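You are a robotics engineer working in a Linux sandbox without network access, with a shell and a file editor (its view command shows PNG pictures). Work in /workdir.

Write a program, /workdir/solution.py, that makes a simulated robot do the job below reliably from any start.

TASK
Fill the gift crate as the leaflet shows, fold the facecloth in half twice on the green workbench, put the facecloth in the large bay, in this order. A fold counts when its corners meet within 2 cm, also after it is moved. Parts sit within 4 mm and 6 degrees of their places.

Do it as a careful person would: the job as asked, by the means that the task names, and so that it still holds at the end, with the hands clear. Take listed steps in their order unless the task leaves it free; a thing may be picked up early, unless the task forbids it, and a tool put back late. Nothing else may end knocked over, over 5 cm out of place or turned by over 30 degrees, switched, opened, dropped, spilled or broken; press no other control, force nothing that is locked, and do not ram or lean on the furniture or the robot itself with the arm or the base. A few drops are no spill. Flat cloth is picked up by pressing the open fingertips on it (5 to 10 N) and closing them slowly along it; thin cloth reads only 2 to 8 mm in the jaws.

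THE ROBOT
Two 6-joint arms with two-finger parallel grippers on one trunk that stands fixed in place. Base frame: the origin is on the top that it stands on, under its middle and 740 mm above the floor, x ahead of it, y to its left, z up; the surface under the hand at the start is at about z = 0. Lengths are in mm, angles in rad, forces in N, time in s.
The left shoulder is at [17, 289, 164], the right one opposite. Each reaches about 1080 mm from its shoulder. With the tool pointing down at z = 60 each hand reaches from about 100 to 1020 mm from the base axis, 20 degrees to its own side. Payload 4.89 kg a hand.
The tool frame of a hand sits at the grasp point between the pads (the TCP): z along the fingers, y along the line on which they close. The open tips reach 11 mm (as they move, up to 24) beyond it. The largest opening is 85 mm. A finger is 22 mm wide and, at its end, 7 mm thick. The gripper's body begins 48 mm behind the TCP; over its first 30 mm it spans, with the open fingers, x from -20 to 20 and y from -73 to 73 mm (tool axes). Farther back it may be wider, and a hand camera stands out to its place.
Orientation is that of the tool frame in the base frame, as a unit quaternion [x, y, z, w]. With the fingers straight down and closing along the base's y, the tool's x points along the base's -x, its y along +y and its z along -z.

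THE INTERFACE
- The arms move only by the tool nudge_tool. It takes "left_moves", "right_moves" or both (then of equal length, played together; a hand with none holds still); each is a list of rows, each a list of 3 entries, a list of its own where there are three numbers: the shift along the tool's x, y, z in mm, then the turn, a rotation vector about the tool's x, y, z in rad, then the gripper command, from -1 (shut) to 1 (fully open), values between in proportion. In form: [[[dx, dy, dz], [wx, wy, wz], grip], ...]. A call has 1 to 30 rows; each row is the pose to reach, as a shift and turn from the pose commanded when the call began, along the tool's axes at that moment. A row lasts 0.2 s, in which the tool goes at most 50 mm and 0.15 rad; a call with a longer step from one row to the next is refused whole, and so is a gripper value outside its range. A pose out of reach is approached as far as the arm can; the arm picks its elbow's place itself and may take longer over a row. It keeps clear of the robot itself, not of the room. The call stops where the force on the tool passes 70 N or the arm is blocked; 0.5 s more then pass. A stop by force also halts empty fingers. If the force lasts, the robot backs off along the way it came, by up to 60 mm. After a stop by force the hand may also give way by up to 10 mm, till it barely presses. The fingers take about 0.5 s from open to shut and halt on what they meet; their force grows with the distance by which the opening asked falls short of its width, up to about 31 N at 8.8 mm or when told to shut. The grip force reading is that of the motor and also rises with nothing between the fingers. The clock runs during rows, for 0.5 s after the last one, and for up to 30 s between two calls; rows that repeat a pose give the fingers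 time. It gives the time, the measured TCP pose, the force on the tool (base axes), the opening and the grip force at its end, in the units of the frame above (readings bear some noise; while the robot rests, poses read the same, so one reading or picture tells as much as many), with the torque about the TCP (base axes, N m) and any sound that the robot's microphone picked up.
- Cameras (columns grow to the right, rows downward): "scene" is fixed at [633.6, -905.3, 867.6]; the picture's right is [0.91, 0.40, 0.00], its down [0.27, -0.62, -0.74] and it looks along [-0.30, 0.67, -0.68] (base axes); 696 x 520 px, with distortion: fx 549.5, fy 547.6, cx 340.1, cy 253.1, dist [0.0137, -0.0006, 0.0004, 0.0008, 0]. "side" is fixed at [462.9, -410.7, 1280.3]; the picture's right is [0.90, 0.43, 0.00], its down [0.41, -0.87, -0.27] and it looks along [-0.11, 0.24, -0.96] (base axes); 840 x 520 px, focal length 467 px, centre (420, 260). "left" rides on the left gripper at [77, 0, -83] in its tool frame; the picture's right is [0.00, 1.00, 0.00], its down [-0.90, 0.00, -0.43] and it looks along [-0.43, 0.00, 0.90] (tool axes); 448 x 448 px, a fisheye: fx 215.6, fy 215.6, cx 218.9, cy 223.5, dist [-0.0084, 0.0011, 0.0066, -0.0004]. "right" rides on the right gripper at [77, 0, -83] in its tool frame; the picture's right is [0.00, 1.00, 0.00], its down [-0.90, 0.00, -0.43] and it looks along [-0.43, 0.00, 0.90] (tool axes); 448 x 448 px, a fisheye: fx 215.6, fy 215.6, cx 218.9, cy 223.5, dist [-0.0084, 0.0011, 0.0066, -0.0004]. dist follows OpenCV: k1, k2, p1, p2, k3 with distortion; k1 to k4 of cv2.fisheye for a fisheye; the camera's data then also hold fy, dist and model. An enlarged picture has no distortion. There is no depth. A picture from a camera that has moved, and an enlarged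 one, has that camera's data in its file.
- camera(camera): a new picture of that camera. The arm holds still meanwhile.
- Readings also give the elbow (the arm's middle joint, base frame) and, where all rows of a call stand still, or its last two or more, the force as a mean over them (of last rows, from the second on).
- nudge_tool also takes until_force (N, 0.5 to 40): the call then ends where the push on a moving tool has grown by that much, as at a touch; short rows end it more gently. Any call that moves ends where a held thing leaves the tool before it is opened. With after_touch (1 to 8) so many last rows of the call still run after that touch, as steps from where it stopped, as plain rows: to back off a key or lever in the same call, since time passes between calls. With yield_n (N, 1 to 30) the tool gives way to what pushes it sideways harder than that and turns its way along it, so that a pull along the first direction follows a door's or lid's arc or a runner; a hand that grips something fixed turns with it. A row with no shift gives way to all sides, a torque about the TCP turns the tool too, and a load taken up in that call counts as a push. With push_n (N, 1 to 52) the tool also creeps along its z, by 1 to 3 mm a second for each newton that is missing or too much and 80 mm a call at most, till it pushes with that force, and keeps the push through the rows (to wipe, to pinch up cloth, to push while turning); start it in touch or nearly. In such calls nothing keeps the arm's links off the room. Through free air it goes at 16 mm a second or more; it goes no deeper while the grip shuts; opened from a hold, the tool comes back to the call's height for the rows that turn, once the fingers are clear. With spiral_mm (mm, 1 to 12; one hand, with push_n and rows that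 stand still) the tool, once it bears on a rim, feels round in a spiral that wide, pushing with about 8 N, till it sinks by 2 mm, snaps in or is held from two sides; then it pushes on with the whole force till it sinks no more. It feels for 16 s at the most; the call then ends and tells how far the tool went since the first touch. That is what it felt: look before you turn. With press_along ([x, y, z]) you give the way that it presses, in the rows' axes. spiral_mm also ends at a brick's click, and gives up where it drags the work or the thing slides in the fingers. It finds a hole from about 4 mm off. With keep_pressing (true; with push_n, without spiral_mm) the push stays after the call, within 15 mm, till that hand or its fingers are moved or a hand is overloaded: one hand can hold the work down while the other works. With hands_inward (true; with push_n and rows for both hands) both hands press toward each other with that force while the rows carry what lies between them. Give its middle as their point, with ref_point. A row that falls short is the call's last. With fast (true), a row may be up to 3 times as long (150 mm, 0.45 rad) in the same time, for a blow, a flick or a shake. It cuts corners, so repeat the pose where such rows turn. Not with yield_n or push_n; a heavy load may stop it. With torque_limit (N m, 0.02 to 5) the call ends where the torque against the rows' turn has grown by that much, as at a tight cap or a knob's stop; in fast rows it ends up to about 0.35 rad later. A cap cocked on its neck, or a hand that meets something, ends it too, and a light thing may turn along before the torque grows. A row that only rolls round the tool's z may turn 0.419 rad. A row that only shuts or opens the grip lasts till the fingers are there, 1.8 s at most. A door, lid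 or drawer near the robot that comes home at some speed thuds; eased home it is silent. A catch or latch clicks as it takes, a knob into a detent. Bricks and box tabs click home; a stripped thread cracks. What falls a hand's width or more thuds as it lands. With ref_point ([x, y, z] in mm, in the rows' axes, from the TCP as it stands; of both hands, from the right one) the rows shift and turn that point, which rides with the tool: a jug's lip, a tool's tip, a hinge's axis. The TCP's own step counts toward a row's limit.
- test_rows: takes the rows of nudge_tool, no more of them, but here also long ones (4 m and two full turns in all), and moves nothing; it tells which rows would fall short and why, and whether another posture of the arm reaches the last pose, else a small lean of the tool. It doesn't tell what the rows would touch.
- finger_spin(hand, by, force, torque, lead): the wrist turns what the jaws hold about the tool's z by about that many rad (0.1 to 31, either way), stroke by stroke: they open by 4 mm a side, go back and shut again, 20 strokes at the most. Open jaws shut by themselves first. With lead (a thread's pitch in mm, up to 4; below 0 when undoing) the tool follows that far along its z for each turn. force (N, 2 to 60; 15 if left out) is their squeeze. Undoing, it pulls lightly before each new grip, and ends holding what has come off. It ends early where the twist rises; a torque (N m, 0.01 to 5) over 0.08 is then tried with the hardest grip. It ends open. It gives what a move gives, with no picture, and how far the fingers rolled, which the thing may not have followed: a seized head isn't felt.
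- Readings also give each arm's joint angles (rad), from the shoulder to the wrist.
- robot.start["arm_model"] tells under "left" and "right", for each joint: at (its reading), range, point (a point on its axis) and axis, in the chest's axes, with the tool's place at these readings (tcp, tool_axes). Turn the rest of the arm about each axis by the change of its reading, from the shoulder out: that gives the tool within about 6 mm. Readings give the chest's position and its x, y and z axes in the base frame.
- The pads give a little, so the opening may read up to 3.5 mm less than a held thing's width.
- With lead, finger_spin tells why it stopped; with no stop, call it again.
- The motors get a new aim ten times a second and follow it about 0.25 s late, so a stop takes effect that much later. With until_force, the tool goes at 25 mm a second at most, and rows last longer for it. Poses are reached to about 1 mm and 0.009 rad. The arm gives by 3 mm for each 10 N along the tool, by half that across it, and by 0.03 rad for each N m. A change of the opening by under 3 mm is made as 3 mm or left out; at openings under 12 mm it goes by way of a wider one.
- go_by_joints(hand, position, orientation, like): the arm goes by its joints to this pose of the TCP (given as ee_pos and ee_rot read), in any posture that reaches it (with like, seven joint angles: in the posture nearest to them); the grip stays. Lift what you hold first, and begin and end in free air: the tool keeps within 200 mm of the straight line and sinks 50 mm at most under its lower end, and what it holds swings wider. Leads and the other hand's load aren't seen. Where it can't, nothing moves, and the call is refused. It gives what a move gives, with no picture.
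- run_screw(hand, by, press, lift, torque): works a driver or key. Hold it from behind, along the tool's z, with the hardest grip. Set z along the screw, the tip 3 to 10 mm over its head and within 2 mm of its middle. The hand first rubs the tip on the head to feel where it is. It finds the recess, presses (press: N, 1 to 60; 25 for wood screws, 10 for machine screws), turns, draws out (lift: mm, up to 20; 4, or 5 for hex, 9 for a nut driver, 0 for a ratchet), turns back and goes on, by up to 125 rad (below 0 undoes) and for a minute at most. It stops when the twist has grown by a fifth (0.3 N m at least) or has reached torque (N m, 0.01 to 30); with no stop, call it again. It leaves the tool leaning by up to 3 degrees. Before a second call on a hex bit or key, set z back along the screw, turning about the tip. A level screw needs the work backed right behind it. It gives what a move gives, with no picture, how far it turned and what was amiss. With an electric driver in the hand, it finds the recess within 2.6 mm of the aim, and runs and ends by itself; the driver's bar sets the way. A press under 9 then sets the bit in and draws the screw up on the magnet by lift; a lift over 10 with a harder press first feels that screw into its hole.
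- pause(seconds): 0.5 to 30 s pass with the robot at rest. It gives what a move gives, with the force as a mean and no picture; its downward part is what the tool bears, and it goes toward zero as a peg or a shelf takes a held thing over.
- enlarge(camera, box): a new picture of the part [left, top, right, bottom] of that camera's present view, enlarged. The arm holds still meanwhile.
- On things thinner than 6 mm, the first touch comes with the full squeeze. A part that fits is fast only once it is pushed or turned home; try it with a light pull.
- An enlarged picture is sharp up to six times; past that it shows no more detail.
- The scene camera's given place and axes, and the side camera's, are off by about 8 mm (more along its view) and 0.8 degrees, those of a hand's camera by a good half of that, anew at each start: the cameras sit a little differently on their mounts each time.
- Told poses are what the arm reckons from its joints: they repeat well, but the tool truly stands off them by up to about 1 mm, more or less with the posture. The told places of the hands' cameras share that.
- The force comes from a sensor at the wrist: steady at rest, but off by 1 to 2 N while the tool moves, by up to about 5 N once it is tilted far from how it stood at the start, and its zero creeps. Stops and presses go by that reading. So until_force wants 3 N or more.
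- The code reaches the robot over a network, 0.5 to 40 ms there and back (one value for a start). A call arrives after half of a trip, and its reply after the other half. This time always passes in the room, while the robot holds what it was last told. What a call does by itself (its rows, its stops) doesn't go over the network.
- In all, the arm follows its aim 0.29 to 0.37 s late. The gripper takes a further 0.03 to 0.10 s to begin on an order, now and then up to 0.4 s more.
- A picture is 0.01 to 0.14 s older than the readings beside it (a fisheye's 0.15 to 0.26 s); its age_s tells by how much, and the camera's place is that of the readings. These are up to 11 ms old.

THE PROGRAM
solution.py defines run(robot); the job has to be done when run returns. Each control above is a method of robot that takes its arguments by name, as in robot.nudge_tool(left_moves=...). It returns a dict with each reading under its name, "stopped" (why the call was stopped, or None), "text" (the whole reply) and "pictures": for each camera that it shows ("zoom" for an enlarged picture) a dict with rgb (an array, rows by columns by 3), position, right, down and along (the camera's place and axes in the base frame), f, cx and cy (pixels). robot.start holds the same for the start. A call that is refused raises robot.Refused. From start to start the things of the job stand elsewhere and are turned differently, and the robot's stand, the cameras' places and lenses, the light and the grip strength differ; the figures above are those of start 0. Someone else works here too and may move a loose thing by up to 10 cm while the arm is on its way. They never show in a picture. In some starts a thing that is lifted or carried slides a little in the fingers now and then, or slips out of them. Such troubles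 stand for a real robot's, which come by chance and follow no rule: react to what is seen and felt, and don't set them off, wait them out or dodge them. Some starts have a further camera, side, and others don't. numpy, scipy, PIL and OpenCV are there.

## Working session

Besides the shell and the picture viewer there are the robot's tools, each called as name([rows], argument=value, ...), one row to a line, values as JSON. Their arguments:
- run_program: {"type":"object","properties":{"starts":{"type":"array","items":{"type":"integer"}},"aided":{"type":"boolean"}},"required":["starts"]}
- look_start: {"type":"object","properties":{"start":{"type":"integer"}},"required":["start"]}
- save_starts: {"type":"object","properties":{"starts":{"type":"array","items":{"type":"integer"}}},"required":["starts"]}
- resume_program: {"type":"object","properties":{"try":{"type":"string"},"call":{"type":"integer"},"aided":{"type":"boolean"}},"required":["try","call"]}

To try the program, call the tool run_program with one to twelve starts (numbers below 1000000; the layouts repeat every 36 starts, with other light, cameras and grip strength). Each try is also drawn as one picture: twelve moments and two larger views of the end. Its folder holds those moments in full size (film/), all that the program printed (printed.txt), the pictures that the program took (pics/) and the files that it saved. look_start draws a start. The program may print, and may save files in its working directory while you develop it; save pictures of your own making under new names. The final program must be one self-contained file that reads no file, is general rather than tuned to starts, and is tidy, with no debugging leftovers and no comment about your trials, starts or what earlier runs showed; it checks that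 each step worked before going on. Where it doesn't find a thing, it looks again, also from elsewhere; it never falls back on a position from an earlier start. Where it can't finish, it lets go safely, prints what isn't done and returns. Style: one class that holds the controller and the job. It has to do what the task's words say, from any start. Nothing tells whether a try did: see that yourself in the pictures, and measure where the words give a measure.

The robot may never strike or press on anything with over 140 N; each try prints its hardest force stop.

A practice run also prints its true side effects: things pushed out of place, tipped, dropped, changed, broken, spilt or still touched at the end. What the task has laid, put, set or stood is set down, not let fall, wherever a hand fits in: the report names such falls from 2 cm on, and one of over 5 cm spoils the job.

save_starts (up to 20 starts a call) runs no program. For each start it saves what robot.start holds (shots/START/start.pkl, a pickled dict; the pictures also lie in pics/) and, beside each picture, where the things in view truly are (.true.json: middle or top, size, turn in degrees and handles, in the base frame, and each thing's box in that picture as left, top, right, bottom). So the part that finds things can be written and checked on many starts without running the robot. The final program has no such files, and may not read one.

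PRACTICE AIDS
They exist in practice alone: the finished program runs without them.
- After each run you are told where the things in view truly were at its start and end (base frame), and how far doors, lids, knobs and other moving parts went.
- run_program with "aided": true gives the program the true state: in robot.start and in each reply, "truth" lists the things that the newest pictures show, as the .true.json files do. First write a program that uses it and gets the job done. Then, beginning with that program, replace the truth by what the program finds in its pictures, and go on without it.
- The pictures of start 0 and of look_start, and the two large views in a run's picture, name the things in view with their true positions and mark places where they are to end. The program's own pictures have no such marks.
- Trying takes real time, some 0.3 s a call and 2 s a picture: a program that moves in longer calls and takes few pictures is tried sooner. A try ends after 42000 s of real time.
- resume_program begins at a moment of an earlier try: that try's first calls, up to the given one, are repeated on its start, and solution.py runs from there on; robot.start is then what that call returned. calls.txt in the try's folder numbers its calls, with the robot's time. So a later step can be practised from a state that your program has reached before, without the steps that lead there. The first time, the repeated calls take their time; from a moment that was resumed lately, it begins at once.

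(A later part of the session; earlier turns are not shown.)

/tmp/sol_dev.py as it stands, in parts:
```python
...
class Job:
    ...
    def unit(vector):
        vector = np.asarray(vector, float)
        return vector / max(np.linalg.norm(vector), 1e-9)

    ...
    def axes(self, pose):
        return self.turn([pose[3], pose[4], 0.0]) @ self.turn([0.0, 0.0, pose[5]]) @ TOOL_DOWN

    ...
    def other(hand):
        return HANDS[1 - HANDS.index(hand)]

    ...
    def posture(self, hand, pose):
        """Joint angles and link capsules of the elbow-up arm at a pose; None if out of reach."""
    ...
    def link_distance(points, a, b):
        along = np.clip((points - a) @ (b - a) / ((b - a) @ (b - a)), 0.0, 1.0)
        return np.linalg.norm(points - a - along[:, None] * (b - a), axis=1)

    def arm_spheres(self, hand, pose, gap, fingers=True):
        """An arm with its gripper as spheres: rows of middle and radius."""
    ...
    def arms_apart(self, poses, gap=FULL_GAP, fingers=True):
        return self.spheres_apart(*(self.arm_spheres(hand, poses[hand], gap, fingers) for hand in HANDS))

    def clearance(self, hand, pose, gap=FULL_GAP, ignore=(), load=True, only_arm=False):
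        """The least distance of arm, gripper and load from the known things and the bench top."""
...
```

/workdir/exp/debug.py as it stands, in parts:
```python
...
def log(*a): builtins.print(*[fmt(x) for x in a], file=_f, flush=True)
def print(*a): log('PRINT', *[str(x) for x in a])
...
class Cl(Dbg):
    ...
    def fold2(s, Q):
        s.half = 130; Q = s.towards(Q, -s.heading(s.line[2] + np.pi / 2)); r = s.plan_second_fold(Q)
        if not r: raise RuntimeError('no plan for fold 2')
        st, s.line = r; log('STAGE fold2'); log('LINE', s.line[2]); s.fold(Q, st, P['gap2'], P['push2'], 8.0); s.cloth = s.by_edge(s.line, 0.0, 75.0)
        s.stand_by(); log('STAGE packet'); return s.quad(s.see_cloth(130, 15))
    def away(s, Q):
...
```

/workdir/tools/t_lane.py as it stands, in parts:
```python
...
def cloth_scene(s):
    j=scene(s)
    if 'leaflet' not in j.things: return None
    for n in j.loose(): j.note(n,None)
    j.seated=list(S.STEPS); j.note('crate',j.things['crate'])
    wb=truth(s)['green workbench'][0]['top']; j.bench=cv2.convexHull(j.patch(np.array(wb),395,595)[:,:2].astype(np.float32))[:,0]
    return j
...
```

View /workdir/view/a.png

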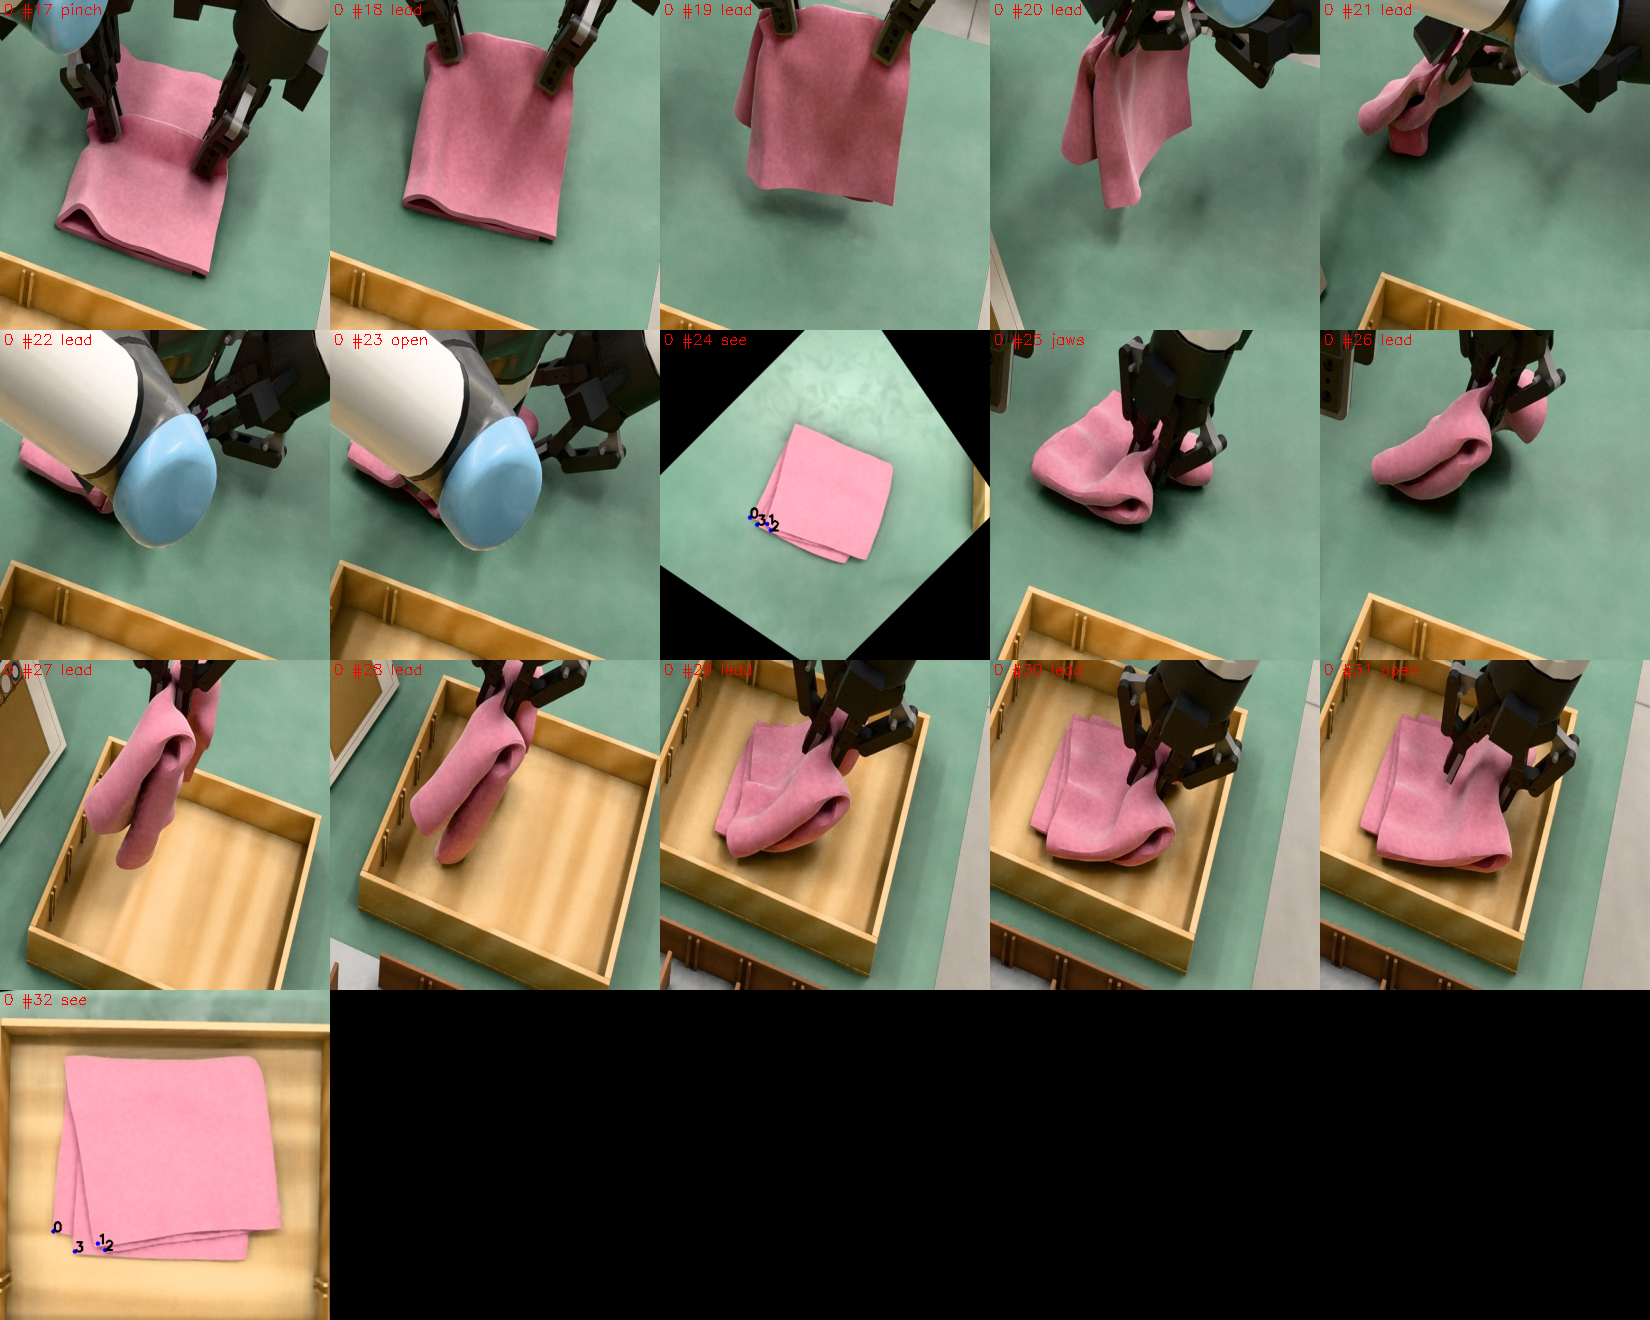

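```bash
cd /workdir
for s in 4 8 11 22; do grep -h -B1 "SHORT" runs/040_start$s/log.txt | cut -c1-330 | head -4; done; grep -h -B3 "MOVED" runs/040_start{0,8}/log.txt | grep -v "^CLOTH\|REPORT" | cut -c1-220; grep -h REPORT runs/040_start1[45]/log.txt | tail -4 | cut -c1-200; grep -h "RECT" runs/040_start1[45]/log.txt | sed -n '5p;$p'
```

```text
  lead 44 [343.6, 529.9, 303.1, -0.14, 0.06, -1.97] [0.3, -0.5, -0.2] 6.4 [276.1, 368.4, 303.2, 0.15, -0.05, 1.16] [0.7, 0.9, -1.1] 14.0
SHORT 45 left hand out of reach, approached as far as the arm can: row 6 (row 6: the arm would meet the other arm; short by 7.0 mm and 0.0 rad) [353.0, 550.3, 303.2, -0.14, 0.06, -1.97] [276.3, 368.3, 303.3, 0.15, -0.06, 1.16]
--
CLOTH snap lead v18 call 82 t 207.9 [[477,207,58],[604,473,65],[425,568,10],[325,353,3]] 0.64 103.0
CLOTH snap lead v30 call 89 t 189.3 [[393,61,62],[506,326,68],[336,424,3],[268,148,6]] 0.62 111.0
SHORT 90 left hand out of reach, approached as far as the arm can: row 15 (row 15: the arm would meet the robot's body; short by 7.0 mm and 0.0 rad) [253.4, 412.9, 298.2, 0.0, -0.0, -1.78] [201.5, 181.6, 303.0, -0.0, 0.0, 1.37]
--
CLOTH snap lead v30 call 91 t 193.1 [[211,157,254],[270,437,256],[265,457,46],[199,167,44]] 0.11 298.0
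  jaws 46 [447.8, 447.0, 24.9, -0.13, 0.05, 1.17] [1.6, -0.6, 5.7] 52.4 [354.9, 227.7, 26.3, 0.14, -0.06, 1.17] [0.1, -0.5, 5.2] 53.0
  lead 48 [424.0, 457.2, 133.9, -0.14, 0.05, 1.17] [0.1, -0.5, 0.1] 52.0 [332.8, 237.3, 134.8, 0.14, -0.06, 1.17] [-0.3, -0.2, -1.2] 52.7
LEAFLET MOVED [212.0, -105.0, 133.0] [210.0, -104.0, 133.0]
--
  lead 95 [463.7, 427.1, 37.7, -0.47, -0.52, -1.7] [-0.3, -4.9, 0.7] 7.1 [461.7, 175.8, 40.3, -0.15, -0.56, 1.53] [0.6, 5.8, 0.8] 7.1
LEAFLET MOVED [210.0, -104.0, 133.0] [209.0, -106.0, 133.0]
--
  lead 99 [441.8, 447.9, 142.4, -0.47, -0.53, -1.7] [-0.9, 1.3, 0.3] 32.3 [438.9, 182.0, 147.0, -0.15, -0.56, 1.53] [-0.4, 0.2, -0.3] 32.0
STAGE strip
LEAFLET MOVED [209.0, -106.0, 133.0] [208.0, -106.0, 133.0]
--
  lead 94 [416.3, 406.5, 38.8, 0.57, -0.42, -1.24] [0.9, -0.3, 0.7] 5.2 [461.3, 175.0, 39.7, 0.27, -0.52, 1.82] [0.4, 1.8, 2.1] 6.8
LEAFLET MOVED [212.0, -115.0, 133.0] [211.0, -115.0, 133.0]
REPORT ends [[658.1, 488.19, 0.0], [381.02, 552.45, 0.0]] [[658.48, 487.56, 0.0], [381.14, 552.82, 0.0]]
REPORT ends [[314.18, 264.19, 0.0], [601.68, 201.02, 0.0]] [[319.93, 263.94, 0.0], [610.06, 201.65, 0.0]]
REPORT ends [[623.63, 228.57, 0.0], [583.59, 516.34, 0.0]] [[627.01, 225.69, 0.0], [587.34, 517.21, 0.0]]
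REPORT ends [[444.91, 495.74, 0.0], [495.69, 206.82, 0.0]] [[459.91, 514.86, 0.0], [502.94, 205.45, 0.0]]
RECT [[433.0, 128.0], [560.0, 167.0], [528.0, 434.0], [364.0, 416.0]] [133.46, 268.56, 165.04, 295.6] 0.85 0.51
RECT [[496.0, 207.0], [624.0, 229.0], [584.0, 516.0], [445.0, 496.0]] [129.77, 290.54, 140.2, 293.34] 0.94 0.47
```

```bash
cd /workdir; for s in 4 8 22; do grep -h -A1 "STOP\|SHORT" runs/040_start$s/log.txt | grep SHORT | tail -1 | cut -c1-330; tail -22 runs/040_start$s/log.txt | grep -A1 "in fold\|in spread" | tail -1;  grep -h "shut" runs/040_start$s/log.txt | tail -1; done; grep -h "SHORT" runs/040_start{4,8,22,11}/log.txt | wc -l; cd tools; rm -f ../view/a.png; python3 sn.py 6 270 040_start15:-2:100 040_start14:-2:100 040_start10:0:1 040_start4:0:1 040_start11:-4:100
```

```text
SHORT 85 right hand out of reach, approached as far as the arm can: row 1 (row 1: the arm would meet the other arm; short by 13.0 mm and 0.0 rad) [384.7, 589.3, 308.0, 0.0, 0.0, -1.97] [283.4, 363.2, 299.0, 0.14, -0.05, 1.16]
 shut [580.9, 453.7, 28.4, 0.0, -0.0, -1.95] 7.6 [0.0, 1.1, 7.0] [477.5, 231.6, 27.9, 0.0, -0.0, 1.07] 4.4 [-0.1, 1.4, 6.2]
    self.carry([self.moved(low, UP * 90.0)], 16.0)
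 shut [555.4, 303.7, 29.4, -0.04, 0.29, 0.1] 8.5 [2.2, -2.1, 22.6] [448.4, 292.2, 30.5, 0.06, -0.46, 0.1] 10.4 [-1.5, 1.6, 24.2]
    self.carry([self.moved(low, UP * 90.0)], 16.0)
 shut [571.3, 293.2, 30.9, 0.01, 0.29, -0.05] 9.9 [-2.3, -1.2, 22.8] [468.3, 303.2, 29.8, -0.0, -0.46, -0.05] 12.5 [0.4, 2.5, 26.1]
7
```

View /workdir/view/a.png

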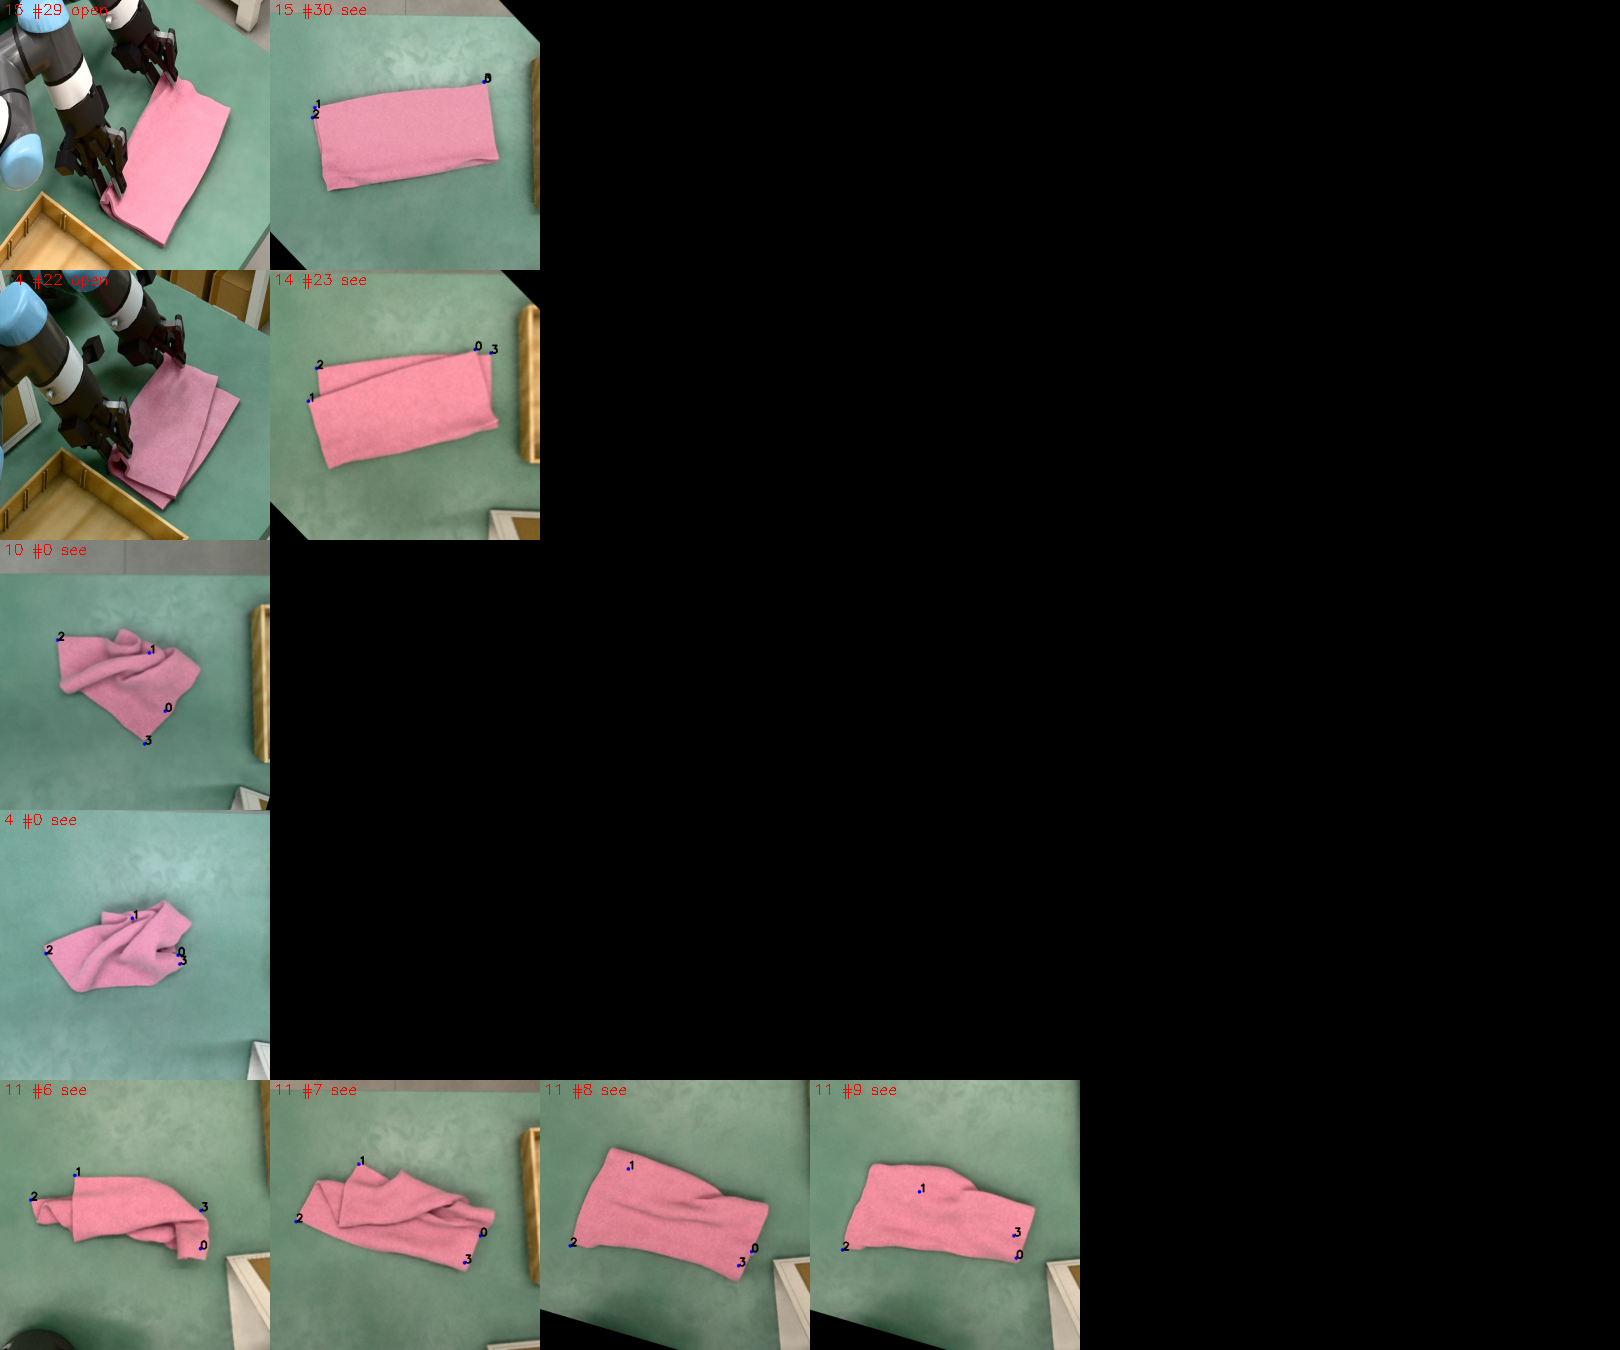

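```bash
cd /workdir/tools; cat > t_z.py <<'E'
from t_lane import *
import re,json
for s in (0,12,17):
    j=cloth_scene(s); L=open('/workdir/runs/040_start%d/log.txt'%s).read(); L=L[L.index('STAGE fold2'):L.index('STAGE packet')]
    for l in L.split('\n'):
        if l.startswith('  lead'):
            A=[np.array(json.loads(x)) for x in re.findall(r'\[.*?\]',l)]; a,b=A[0],A[2]; ta,tb=[p[:3]+24*j.axes(p)[:,2] for p in (a,b)]; u=j.unit(ta-tb)
            print(s,'d %.0f'%np.linalg.norm(ta-tb),'lean %.2f %.2f'%(np.arcsin(j.axes(a)[:,2]@u),np.arcsin(j.axes(b)[:,2]@u)),'skew %.2f %.2f'%(j.axes(a)[:,1]@u,j.axes(b)[:,1]@u),'z %.0f'%ta[2],'clear %.0f %.0f apart %.0f'%(j.clearance('left',a,0),j.clearance('right',b,0),j.arms_apart({'left':a,'right':b},0)))
j=cloth_scene(4)
for a,b in (([353.0,550.3,303.2,-0.14,0.06,-1.97],[276.3,368.3,303.3,0.15,-0.06,1.16]),([384.7,589.3,308.0,0,0,-1.97],[283.4,363.2,299.0,0.14,-0.05,1.16]),([253.4,412.9,298.2,0,0,-1.78],[201.5,181.6,303.0,0,0,1.37])):
    a,b=np.array(a),np.array(b); A,B=j.arm_spheres('left',a,0),j.arm_spheres('right',b,0); D=S.cdist(A[:,:3],B[:,:3])-A[:,3:]-B[:,3]; i,k=np.unravel_index(D.argmin(),D.shape); print(D.min(),A[i],B[k],j.posture('left',a)['joints'])
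j=cloth_scene(0)
for p in ([461.7,175.8,40.3,-0.15,-0.56,1.53],[438.9,182.0,147.0,-0.15,-0.56,1.53],[354.9,227.7,26.3,0.14,-0.06,1.17]): print(j.clearance('right',np.array(p),0,only_arm=True))
E
python3 t_z.py; grep "note.*leaflet" ../runs/040_start0/log.txt | tail -1 | cut -c1-200; grep -n "leaflet" ../parts/30_scene.py ../parts/35_parts.py | head -30
```

```text
0 d 92 lean -0.30 0.45 skew -0.04 -0.03 z 30 clear 70 35 apart 45
0 d 91 lean -0.32 0.43 skew -0.02 -0.03 z 87 clear 102 38 apart 45
0 d 92 lean -0.30 0.30 skew 0.00 -0.03 z 159 clear 102 70 apart 32
0 d 94 lean -0.30 0.16 skew -0.01 -0.01 z 168 clear 102 73 apart 47
0 d 94 lean -0.30 0.15 skew -0.01 -0.00 z 98 clear 54 50 apart 48
0 d 95 lean -0.29 0.30 skew -0.00 0.00 z 26 clear 26 34 apart 37
0 d 123 lean -0.33 0.32 skew -0.15 -0.16 z 126 clear 102 49 apart 68
12 d 88 lean -0.31 0.30 skew 0.00 -0.00 z 30 clear 70 49 apart 52
12 d 87 lean -0.31 0.29 skew 0.02 -0.02 z 86 clear 102 50 apart 49
12 d 93 lean -0.16 0.30 skew -0.01 -0.02 z 151 clear 102 77 apart 41
12 d 92 lean -0.01 0.01 skew 0.02 -0.02 z 160 clear 98 77 apart 39
12 d 92 lean 0.01 0.01 skew -0.00 0.01 z 93 clear 52 49 apart 38
12 d 94 lean -0.16 0.15 skew -0.00 0.00 z 26 clear 28 35 apart 61
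12 d 109 lean -0.19 0.19 skew 0.18 -0.18 z 126 clear 97 49 apart 77
17 d 91 lean -0.31 0.44 skew 0.04 0.04 z 31 clear 71 61 apart 44
17 d 91 lean -0.33 0.42 skew 0.04 0.04 z 84 clear 102 66 apart 44
17 d 94 lean -0.29 0.30 skew 0.03 -0.01 z 151 clear 102 76 apart 32
17 d 94 lean -0.31 0.15 skew 0.00 0.01 z 161 clear 102 102 apart 48
17 d 95 lean -0.30 0.16 skew -0.02 -0.01 z 92 clear 49 102 apart 49
17 d 95 lean -0.31 0.29 skew 0.01 0.00 z 27 clear 25 48 apart 39
17 d 124 lean -0.33 0.33 skew -0.15 -0.15 z 126 clear 102 102 apart 70
48.64341595175014 [ 81.03 227.83 475.89  52.  ] [216.08 233.7  524.48  43.  ] [-0.88 -0.41  0.    1.97  1.42  1.53 -2.86]
50.23506688427909 [ 84.88 238.27 481.8   52.  ] [224.23 231.37 522.13  43.  ] [-0.86 -0.36  0.    1.96  1.6   1.57 -2.83]
67.11968731538121 [171.29 339.7  540.2   43.  ] [205.85 190.61 545.    43.  ] [-0.73 -0.91  0.    2.18  1.27  1.57 -2.51]
0.07288095643508541
37.83577145756189
13.688201158466462
   note v7 leaflet leaflet@[202.1, -105.8, 0.0] z[0.0, 0.0, 1.0] yaw-10.5 sup0.62 TRUE [212.0, -105.0, 133.0] yaw 80.0 tilt 0
../parts/30_scene.py:12:        if kind == "leaflet":
../parts/30_scene.py:45:        """A crate or leaflet set flat on the bench."""
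../parts/30_scene.py:64:        """Find crate and leaflet from high above, from one place after another."""
../parts/30_scene.py:72:            for name, find in (("crate", self.find_crate), ("leaflet", self.find_leaflet)):
../parts/30_scene.py:76:            if "crate" in self.things and "leaflet" in self.things:
../parts/30_scene.py:78:        raise RuntimeError("the crate and the leaflet were not both found")
../parts/30_scene.py:108:    def measure_leaflet(self, hand):
../parts/30_scene.py:110:            leaflet = self.things["leaflet"]
../parts/30_scene.py:111:            eyes = [self.placed(leaflet, [x, y, 560.0]) for x in (260.0, 340.0) for y in (0.0, 100.0, -100.0)]
../parts/30_scene.py:112:            views = self.look_from(hand, eyes, self.corners(leaflet), 25.0 if reach else 130.0)
../parts/30_scene.py:113:            leaflet = self.fit(leaflet, views, reach, SLACK_COARSE) if reach or not views else self.find_leaflet(views)
../parts/30_scene.py:114:            if leaflet["support"] > 0.5:
../parts/30_scene.py:115:                self.note("leaflet", self.levelled(self.fit(self.levelled(leaflet), views, 12.0, SLACK_LEVEL)))
../parts/30_scene.py:149:                if name not in ("crate", "leaflet") and kind in (None, thing["kind"])]
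../parts/35_parts.py:372:    # ------------------------------------------------------------------ the leaflet
../parts/35_parts.py:375:        """Slide the leaflet aside if it stands in the way of an arm that has to take these parts."""
../parts/35_parts.py:376:        leaflet, cloud = self.things["leaflet"], self.obstacles["leaflet"]
../parts/35_parts.py:378:        self.note("leaflet", None)
../parts/35_parts.py:380:        self.note("leaflet", leaflet)
../parts/35_parts.py:386:            if (cdist(arms[:, :3], cloud + shift) - arms[:, 3:]).min() > 14.0 and self.leaflet_fits(np.array(shift)):
../parts/35_parts.py:387:                if self.slide_leaflet(np.array(shift)):
../parts/35_parts.py:390:    def leaflet_fits(self, shift):
../parts/35_parts.py:391:        """Whether the leaflet's foot meets nothing on its way."""
../parts/35_parts.py:392:        leaflet = self.things["leaflet"]
../parts/35_parts.py:393:        others = np.concatenate([cloud for name, cloud in self.obstacles.items() if name != "leaflet"])
../parts/35_parts.py:396:            local = (others[others[:, 2] < 45.0] - leaflet["place"] - share * shift) @ leaflet["axes"]
../parts/35_parts.py:401:    def slide_leaflet(self, shift):
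../parts/35_parts.py:402:        """Take the leaflet by its top edge and slide it over the bench. False if neither hand can."""
../parts/35_parts.py:403:        leaflet, best = self.things["leaflet"], (-np.inf, None)
../parts/35_parts.py:410:            pose = self.grip_pose(hand, leaflet, grip)
```

```bash
cd /workdir/tools; cat > t_z.py <<'E'
from t_lane import *
import re,json
j=cloth_scene(0); R=[]
for f in glob.glob('/workdir/runs/0[34]*/log.txt'):
    L=open(f).read().split('\n')
    for i,l in enumerate(L):
        if l.startswith('  lead') and not L[i-1].startswith('SHORT'):
            A=[np.array(json.loads(x)) for x in re.findall(r'\[.*?\]',l)]
            if len(A)<4: continue
            P=dict(left=A[0],right=A[2]); ps={h:j.posture(h,P[h]) for h in P}
            if None in ps.values(): continue
            m=[j.link_distance(np.c_[np.zeros((25,2)),np.arange(0,1000,40)],*ps[h]['links'][0][:2]).min() for h in P]
            u=[(lambda s:(j.link_distance(s[:,:3],*ps[h]['links'][0][:2])-s[:,3]-52).min())(j.arm_spheres(j.other(h),P[j.other(h)],0)) for h in P]
            R.append(m+u)
R=np.array(R); print(len(R)); print(np.sort(R,0)[:12].T.round())
E
python3 t_z.py; sed -n 1,62p ../parts/30_scene.py; grep -n "def " ../parts/20_camera.py ../parts/25_fit.py ../parts/27_find.py | cut -d: -f3- | cut -c1-130
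```

```text
1060
[[123. 126. 128. 130. 132. 132. 133. 133. 134. 134. 135. 138.]
 [116. 117. 117. 119. 120. 120. 121. 121. 121. 122. 123. 123.]
 [ 55.  62.  63.  63.  66.  66.  67.  67.  68.  68.  69.  69.]
 [177. 179. 184. 186. 187. 195. 196. 196. 197. 197. 197. 200.]]

    # ------------------------------------------------------------------ knowing the scene

    def surface(self, kind):
        """Points all over a thing, in its own frame."""
        def grid(*spans):
            return np.array(list(itertools.product(*spans)))

        if kind == "crate":
            points = grid(np.linspace(-1.0, 1.0, 43), np.linspace(-1.0, 1.0, 44), (10.0, 25.0, CRATE_RIM)) * [*CRATE_HALF[:2], 1.0]
            return points[np.any(np.abs(points[:, :2]) > np.array(CRATE_HALF[:2]) - 7.0, axis=1)]
        if kind == "leaflet":
            return np.array([[x, y, z] for x, z in np.linspace(*LEAFLET_FACE, 21) for y in np.linspace(-LEAFLET_HALF, LEAFLET_HALF, 29)])
        if kind in DIVIDERS:
            length, thickness, height = DIVIDERS[kind]
            return grid(np.linspace(-length, length, int(length / 3)), (-thickness, thickness), np.linspace(-height, height, 5))
        radius, shoulder, neck, cap_radius, height = BOTTLES[kind]
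        levels = np.linspace(0.0, height, 14)
        return self.rings(zip(levels - height / 2, np.interp(levels, (shoulder, neck), (radius, cap_radius))))[::2]

    def note(self, name, thing):
        """Remember where a thing is, or with None that it is there no more."""
        if thing is None:
            self.things.pop(name, None)
            self.obstacles.pop(name, None)
            return
        self.things[name] = thing
        self.obstacles[name] = self.placed(thing, self.surface(thing["kind"]))
        if name == "crate":
            for step in self.seated:
                self.obstacles[step] = self.placed(self.goal(step), self.surface(step[0]))

    def goal(self, step, lift=0.0):
        """A part at its place in the crate, or so much above it."""
        kind, x, y, yaw = step
        half_height = DIVIDERS[kind][2] if kind in DIVIDERS else BOTTLES[kind][4] / 2
        crate = self.things["crate"]
        return self.thing(kind, self.placed(crate, [x, y, CRATE_FLOOR + half_height + lift]), crate["axes"] @ self.turn(UP * yaw))

    @staticmethod
    def patch(middle, half_x, half_y):
        return np.array([[x, y, 0.0] for x in (-half_x, 0.0, half_x) for y in (-half_y, 0.0, half_y)]) + middle

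    def levelled(self, thing):
        """A crate or leaflet set flat on the bench."""
        return dict(thing, place=thing["place"] * [1.0, 1.0, 0.0], axes=self.turn(UP * self.bearing(thing["axes"][:, 0])))

    def rim(self):
        return self.placed(self.things["crate"], self.patch(UP * CRATE_RIM, *CRATE_HALF[:2]))

    def widen_bench(self, view):
        """Add what a view shows of the green top to the known outline of the bench."""
        green = cv2.morphologyEx((self.shade(view, "bench") > 0.5).astype(np.uint8), cv2.MORPH_OPEN, np.ones((5, 5)))
        for contour in sorted(cv2.findContours(green, cv2.RETR_EXTERNAL, cv2.CHAIN_APPROX_SIMPLE)[0], key=cv2.contourArea)[-1:]:
            points = self.on_level(view, contour[:, 0], 0.0)[:, :2]
            points = np.r_[self.bench, points[np.abs(points).max(axis=1) < 900.0]].astype(np.float32)
            self.bench = cv2.convexHull(points)[:, 0]

    def bench_room(self, points):
        """How far the outermost of these points lies inside the edge of the bench."""
        return min(cv2.pointPolygonTest(self.bench, point[:2], True) for point in np.atleast_2d(points).tolist())

    def lens_in_tool(self, hand):
    def as_view(picture, camera):
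    def eye(self, view):
    def project(self, view, points):
    def rays(self, view, pixels):
    def on_level(self, view, pixels, z):
    def sample(image, pixels, outside=0.0):
    def look(self, hand, points=None, margin=0.0):
    def lens_view(self, hand, place, axes):
    def box_round(self, hand, points, margin):
    def over(self, hand, point, height, yaw=0.0, pitch=0.0):
    def vantage(self, hand, eyes, points, yaws=None, beside=()):
    def look_from(self, hand, eyes, points, margin, yaws=None):
    def balance(self, view):
    def ramp(values, low, high):
    def shade(self, view, colour):
    def box(half, middle=(0.0, 0.0, 0.0)):
    def rings(profile):
    def shape(self, kind):
    def thing(self, kind, place, axes):
    def placed(thing, points):
    def corners(self, thing):
    def visible(self, view, points):
    def silhouette(self, view, thing, points):
    def find_edges(self, view, thing, reach):
    def fit(self, thing, views, reach=12.0, slack=None, calibrate=None, frame=np.eye(3)):
        def misses(values, edges):
    def evidence(self, views, points, colour):
    def search_level(self, kind, views, region, probes):
    def find_crate(self, views):
    def find_leaflet(self, views):
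        def face(spots):
    def blobs(self, view, colour, least, most):
    def overlap(self, thing, views):
    def find_bottle(self, kind, views):
    def rests(self, thing):
    def settled(self, thing, views, reach):
    def slid(self, thing, views):
    def divider_guesses(self, views):
    def find_dividers(self, views):
    def inside(self, thing, point, margin):
```

```bash
cd /workdir; wc -l parts/*.py exp/*.py tools/*
```

```text
    74 parts/00_head.py
   328 parts/10_motion.py
   117 parts/20_camera.py
   175 parts/25_fit.py
   160 parts/27_find.py
   149 parts/30_scene.py
   431 parts/35_parts.py
   396 parts/40_cloth.py
    23 parts/90_job.py
    73 exp/c1.py
    11 exp/c10.py
     9 exp/c11.py
    34 exp/c12.py
    39 exp/c13.py
    31 exp/c14.py
    18 exp/c15.py
    22 exp/c2.py
    14 exp/c3.py
    10 exp/c4.py
    22 exp/c5.py
    13 exp/c6.py
    10 exp/c7.py
    35 exp/c8.py
    17 exp/c9.py
    52 exp/d1.py
   130 exp/debug.py
     9 exp/e1.py
    15 exp/e2.py
     7 exp/e3.py
    16 exp/e4.py
    94 exp/lib0.py
     2 exp/state.py
     2 exp/state_020_90.py
    23 tools/arm.py
     5 tools/build.sh
     3 tools/cl.sh
    13 tools/colours.py
    19 tools/cv.py
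    37 tools/dev.py
     3 tools/lanes.sh
     3 tools/last.sh
    14 tools/mont.py
    10 tools/off.py
     9 tools/res.py
    31 tools/scatter.py
    12 tools/sj.py
    21 tools/sn.py
    33 tools/sum.py
    15 tools/t_al.py
     9 tools/t_c1.py
    42 tools/t_dims.py
    17 tools/t_div.py
    15 tools/t_f2.py
    18 tools/t_f3.py
    12 tools/t_f4.py
     6 tools/t_f5.py
    23 tools/t_f6.py
    23 tools/t_find.py
     9 tools/t_l12.py
    20 tools/t_lane.py
    16 tools/t_lane2.py
     7 tools/t_leaf.py
    10 tools/t_lying.py
    24 tools/t_map.py
    29 tools/t_plan.py
    30 tools/t_prof.py
    24 tools/t_r1.py
    22 tools/t_strip.py
    25 tools/t_tilt.py
    20 tools/t_way.py
    13 tools/t_x.py
    24 tools/t_y.py
    24 tools/t_y2.py
    15 tools/t_z.py
    12 tools/truth.py
     8 tools/var.py
    11 tools/vv.py
  3297 total
```

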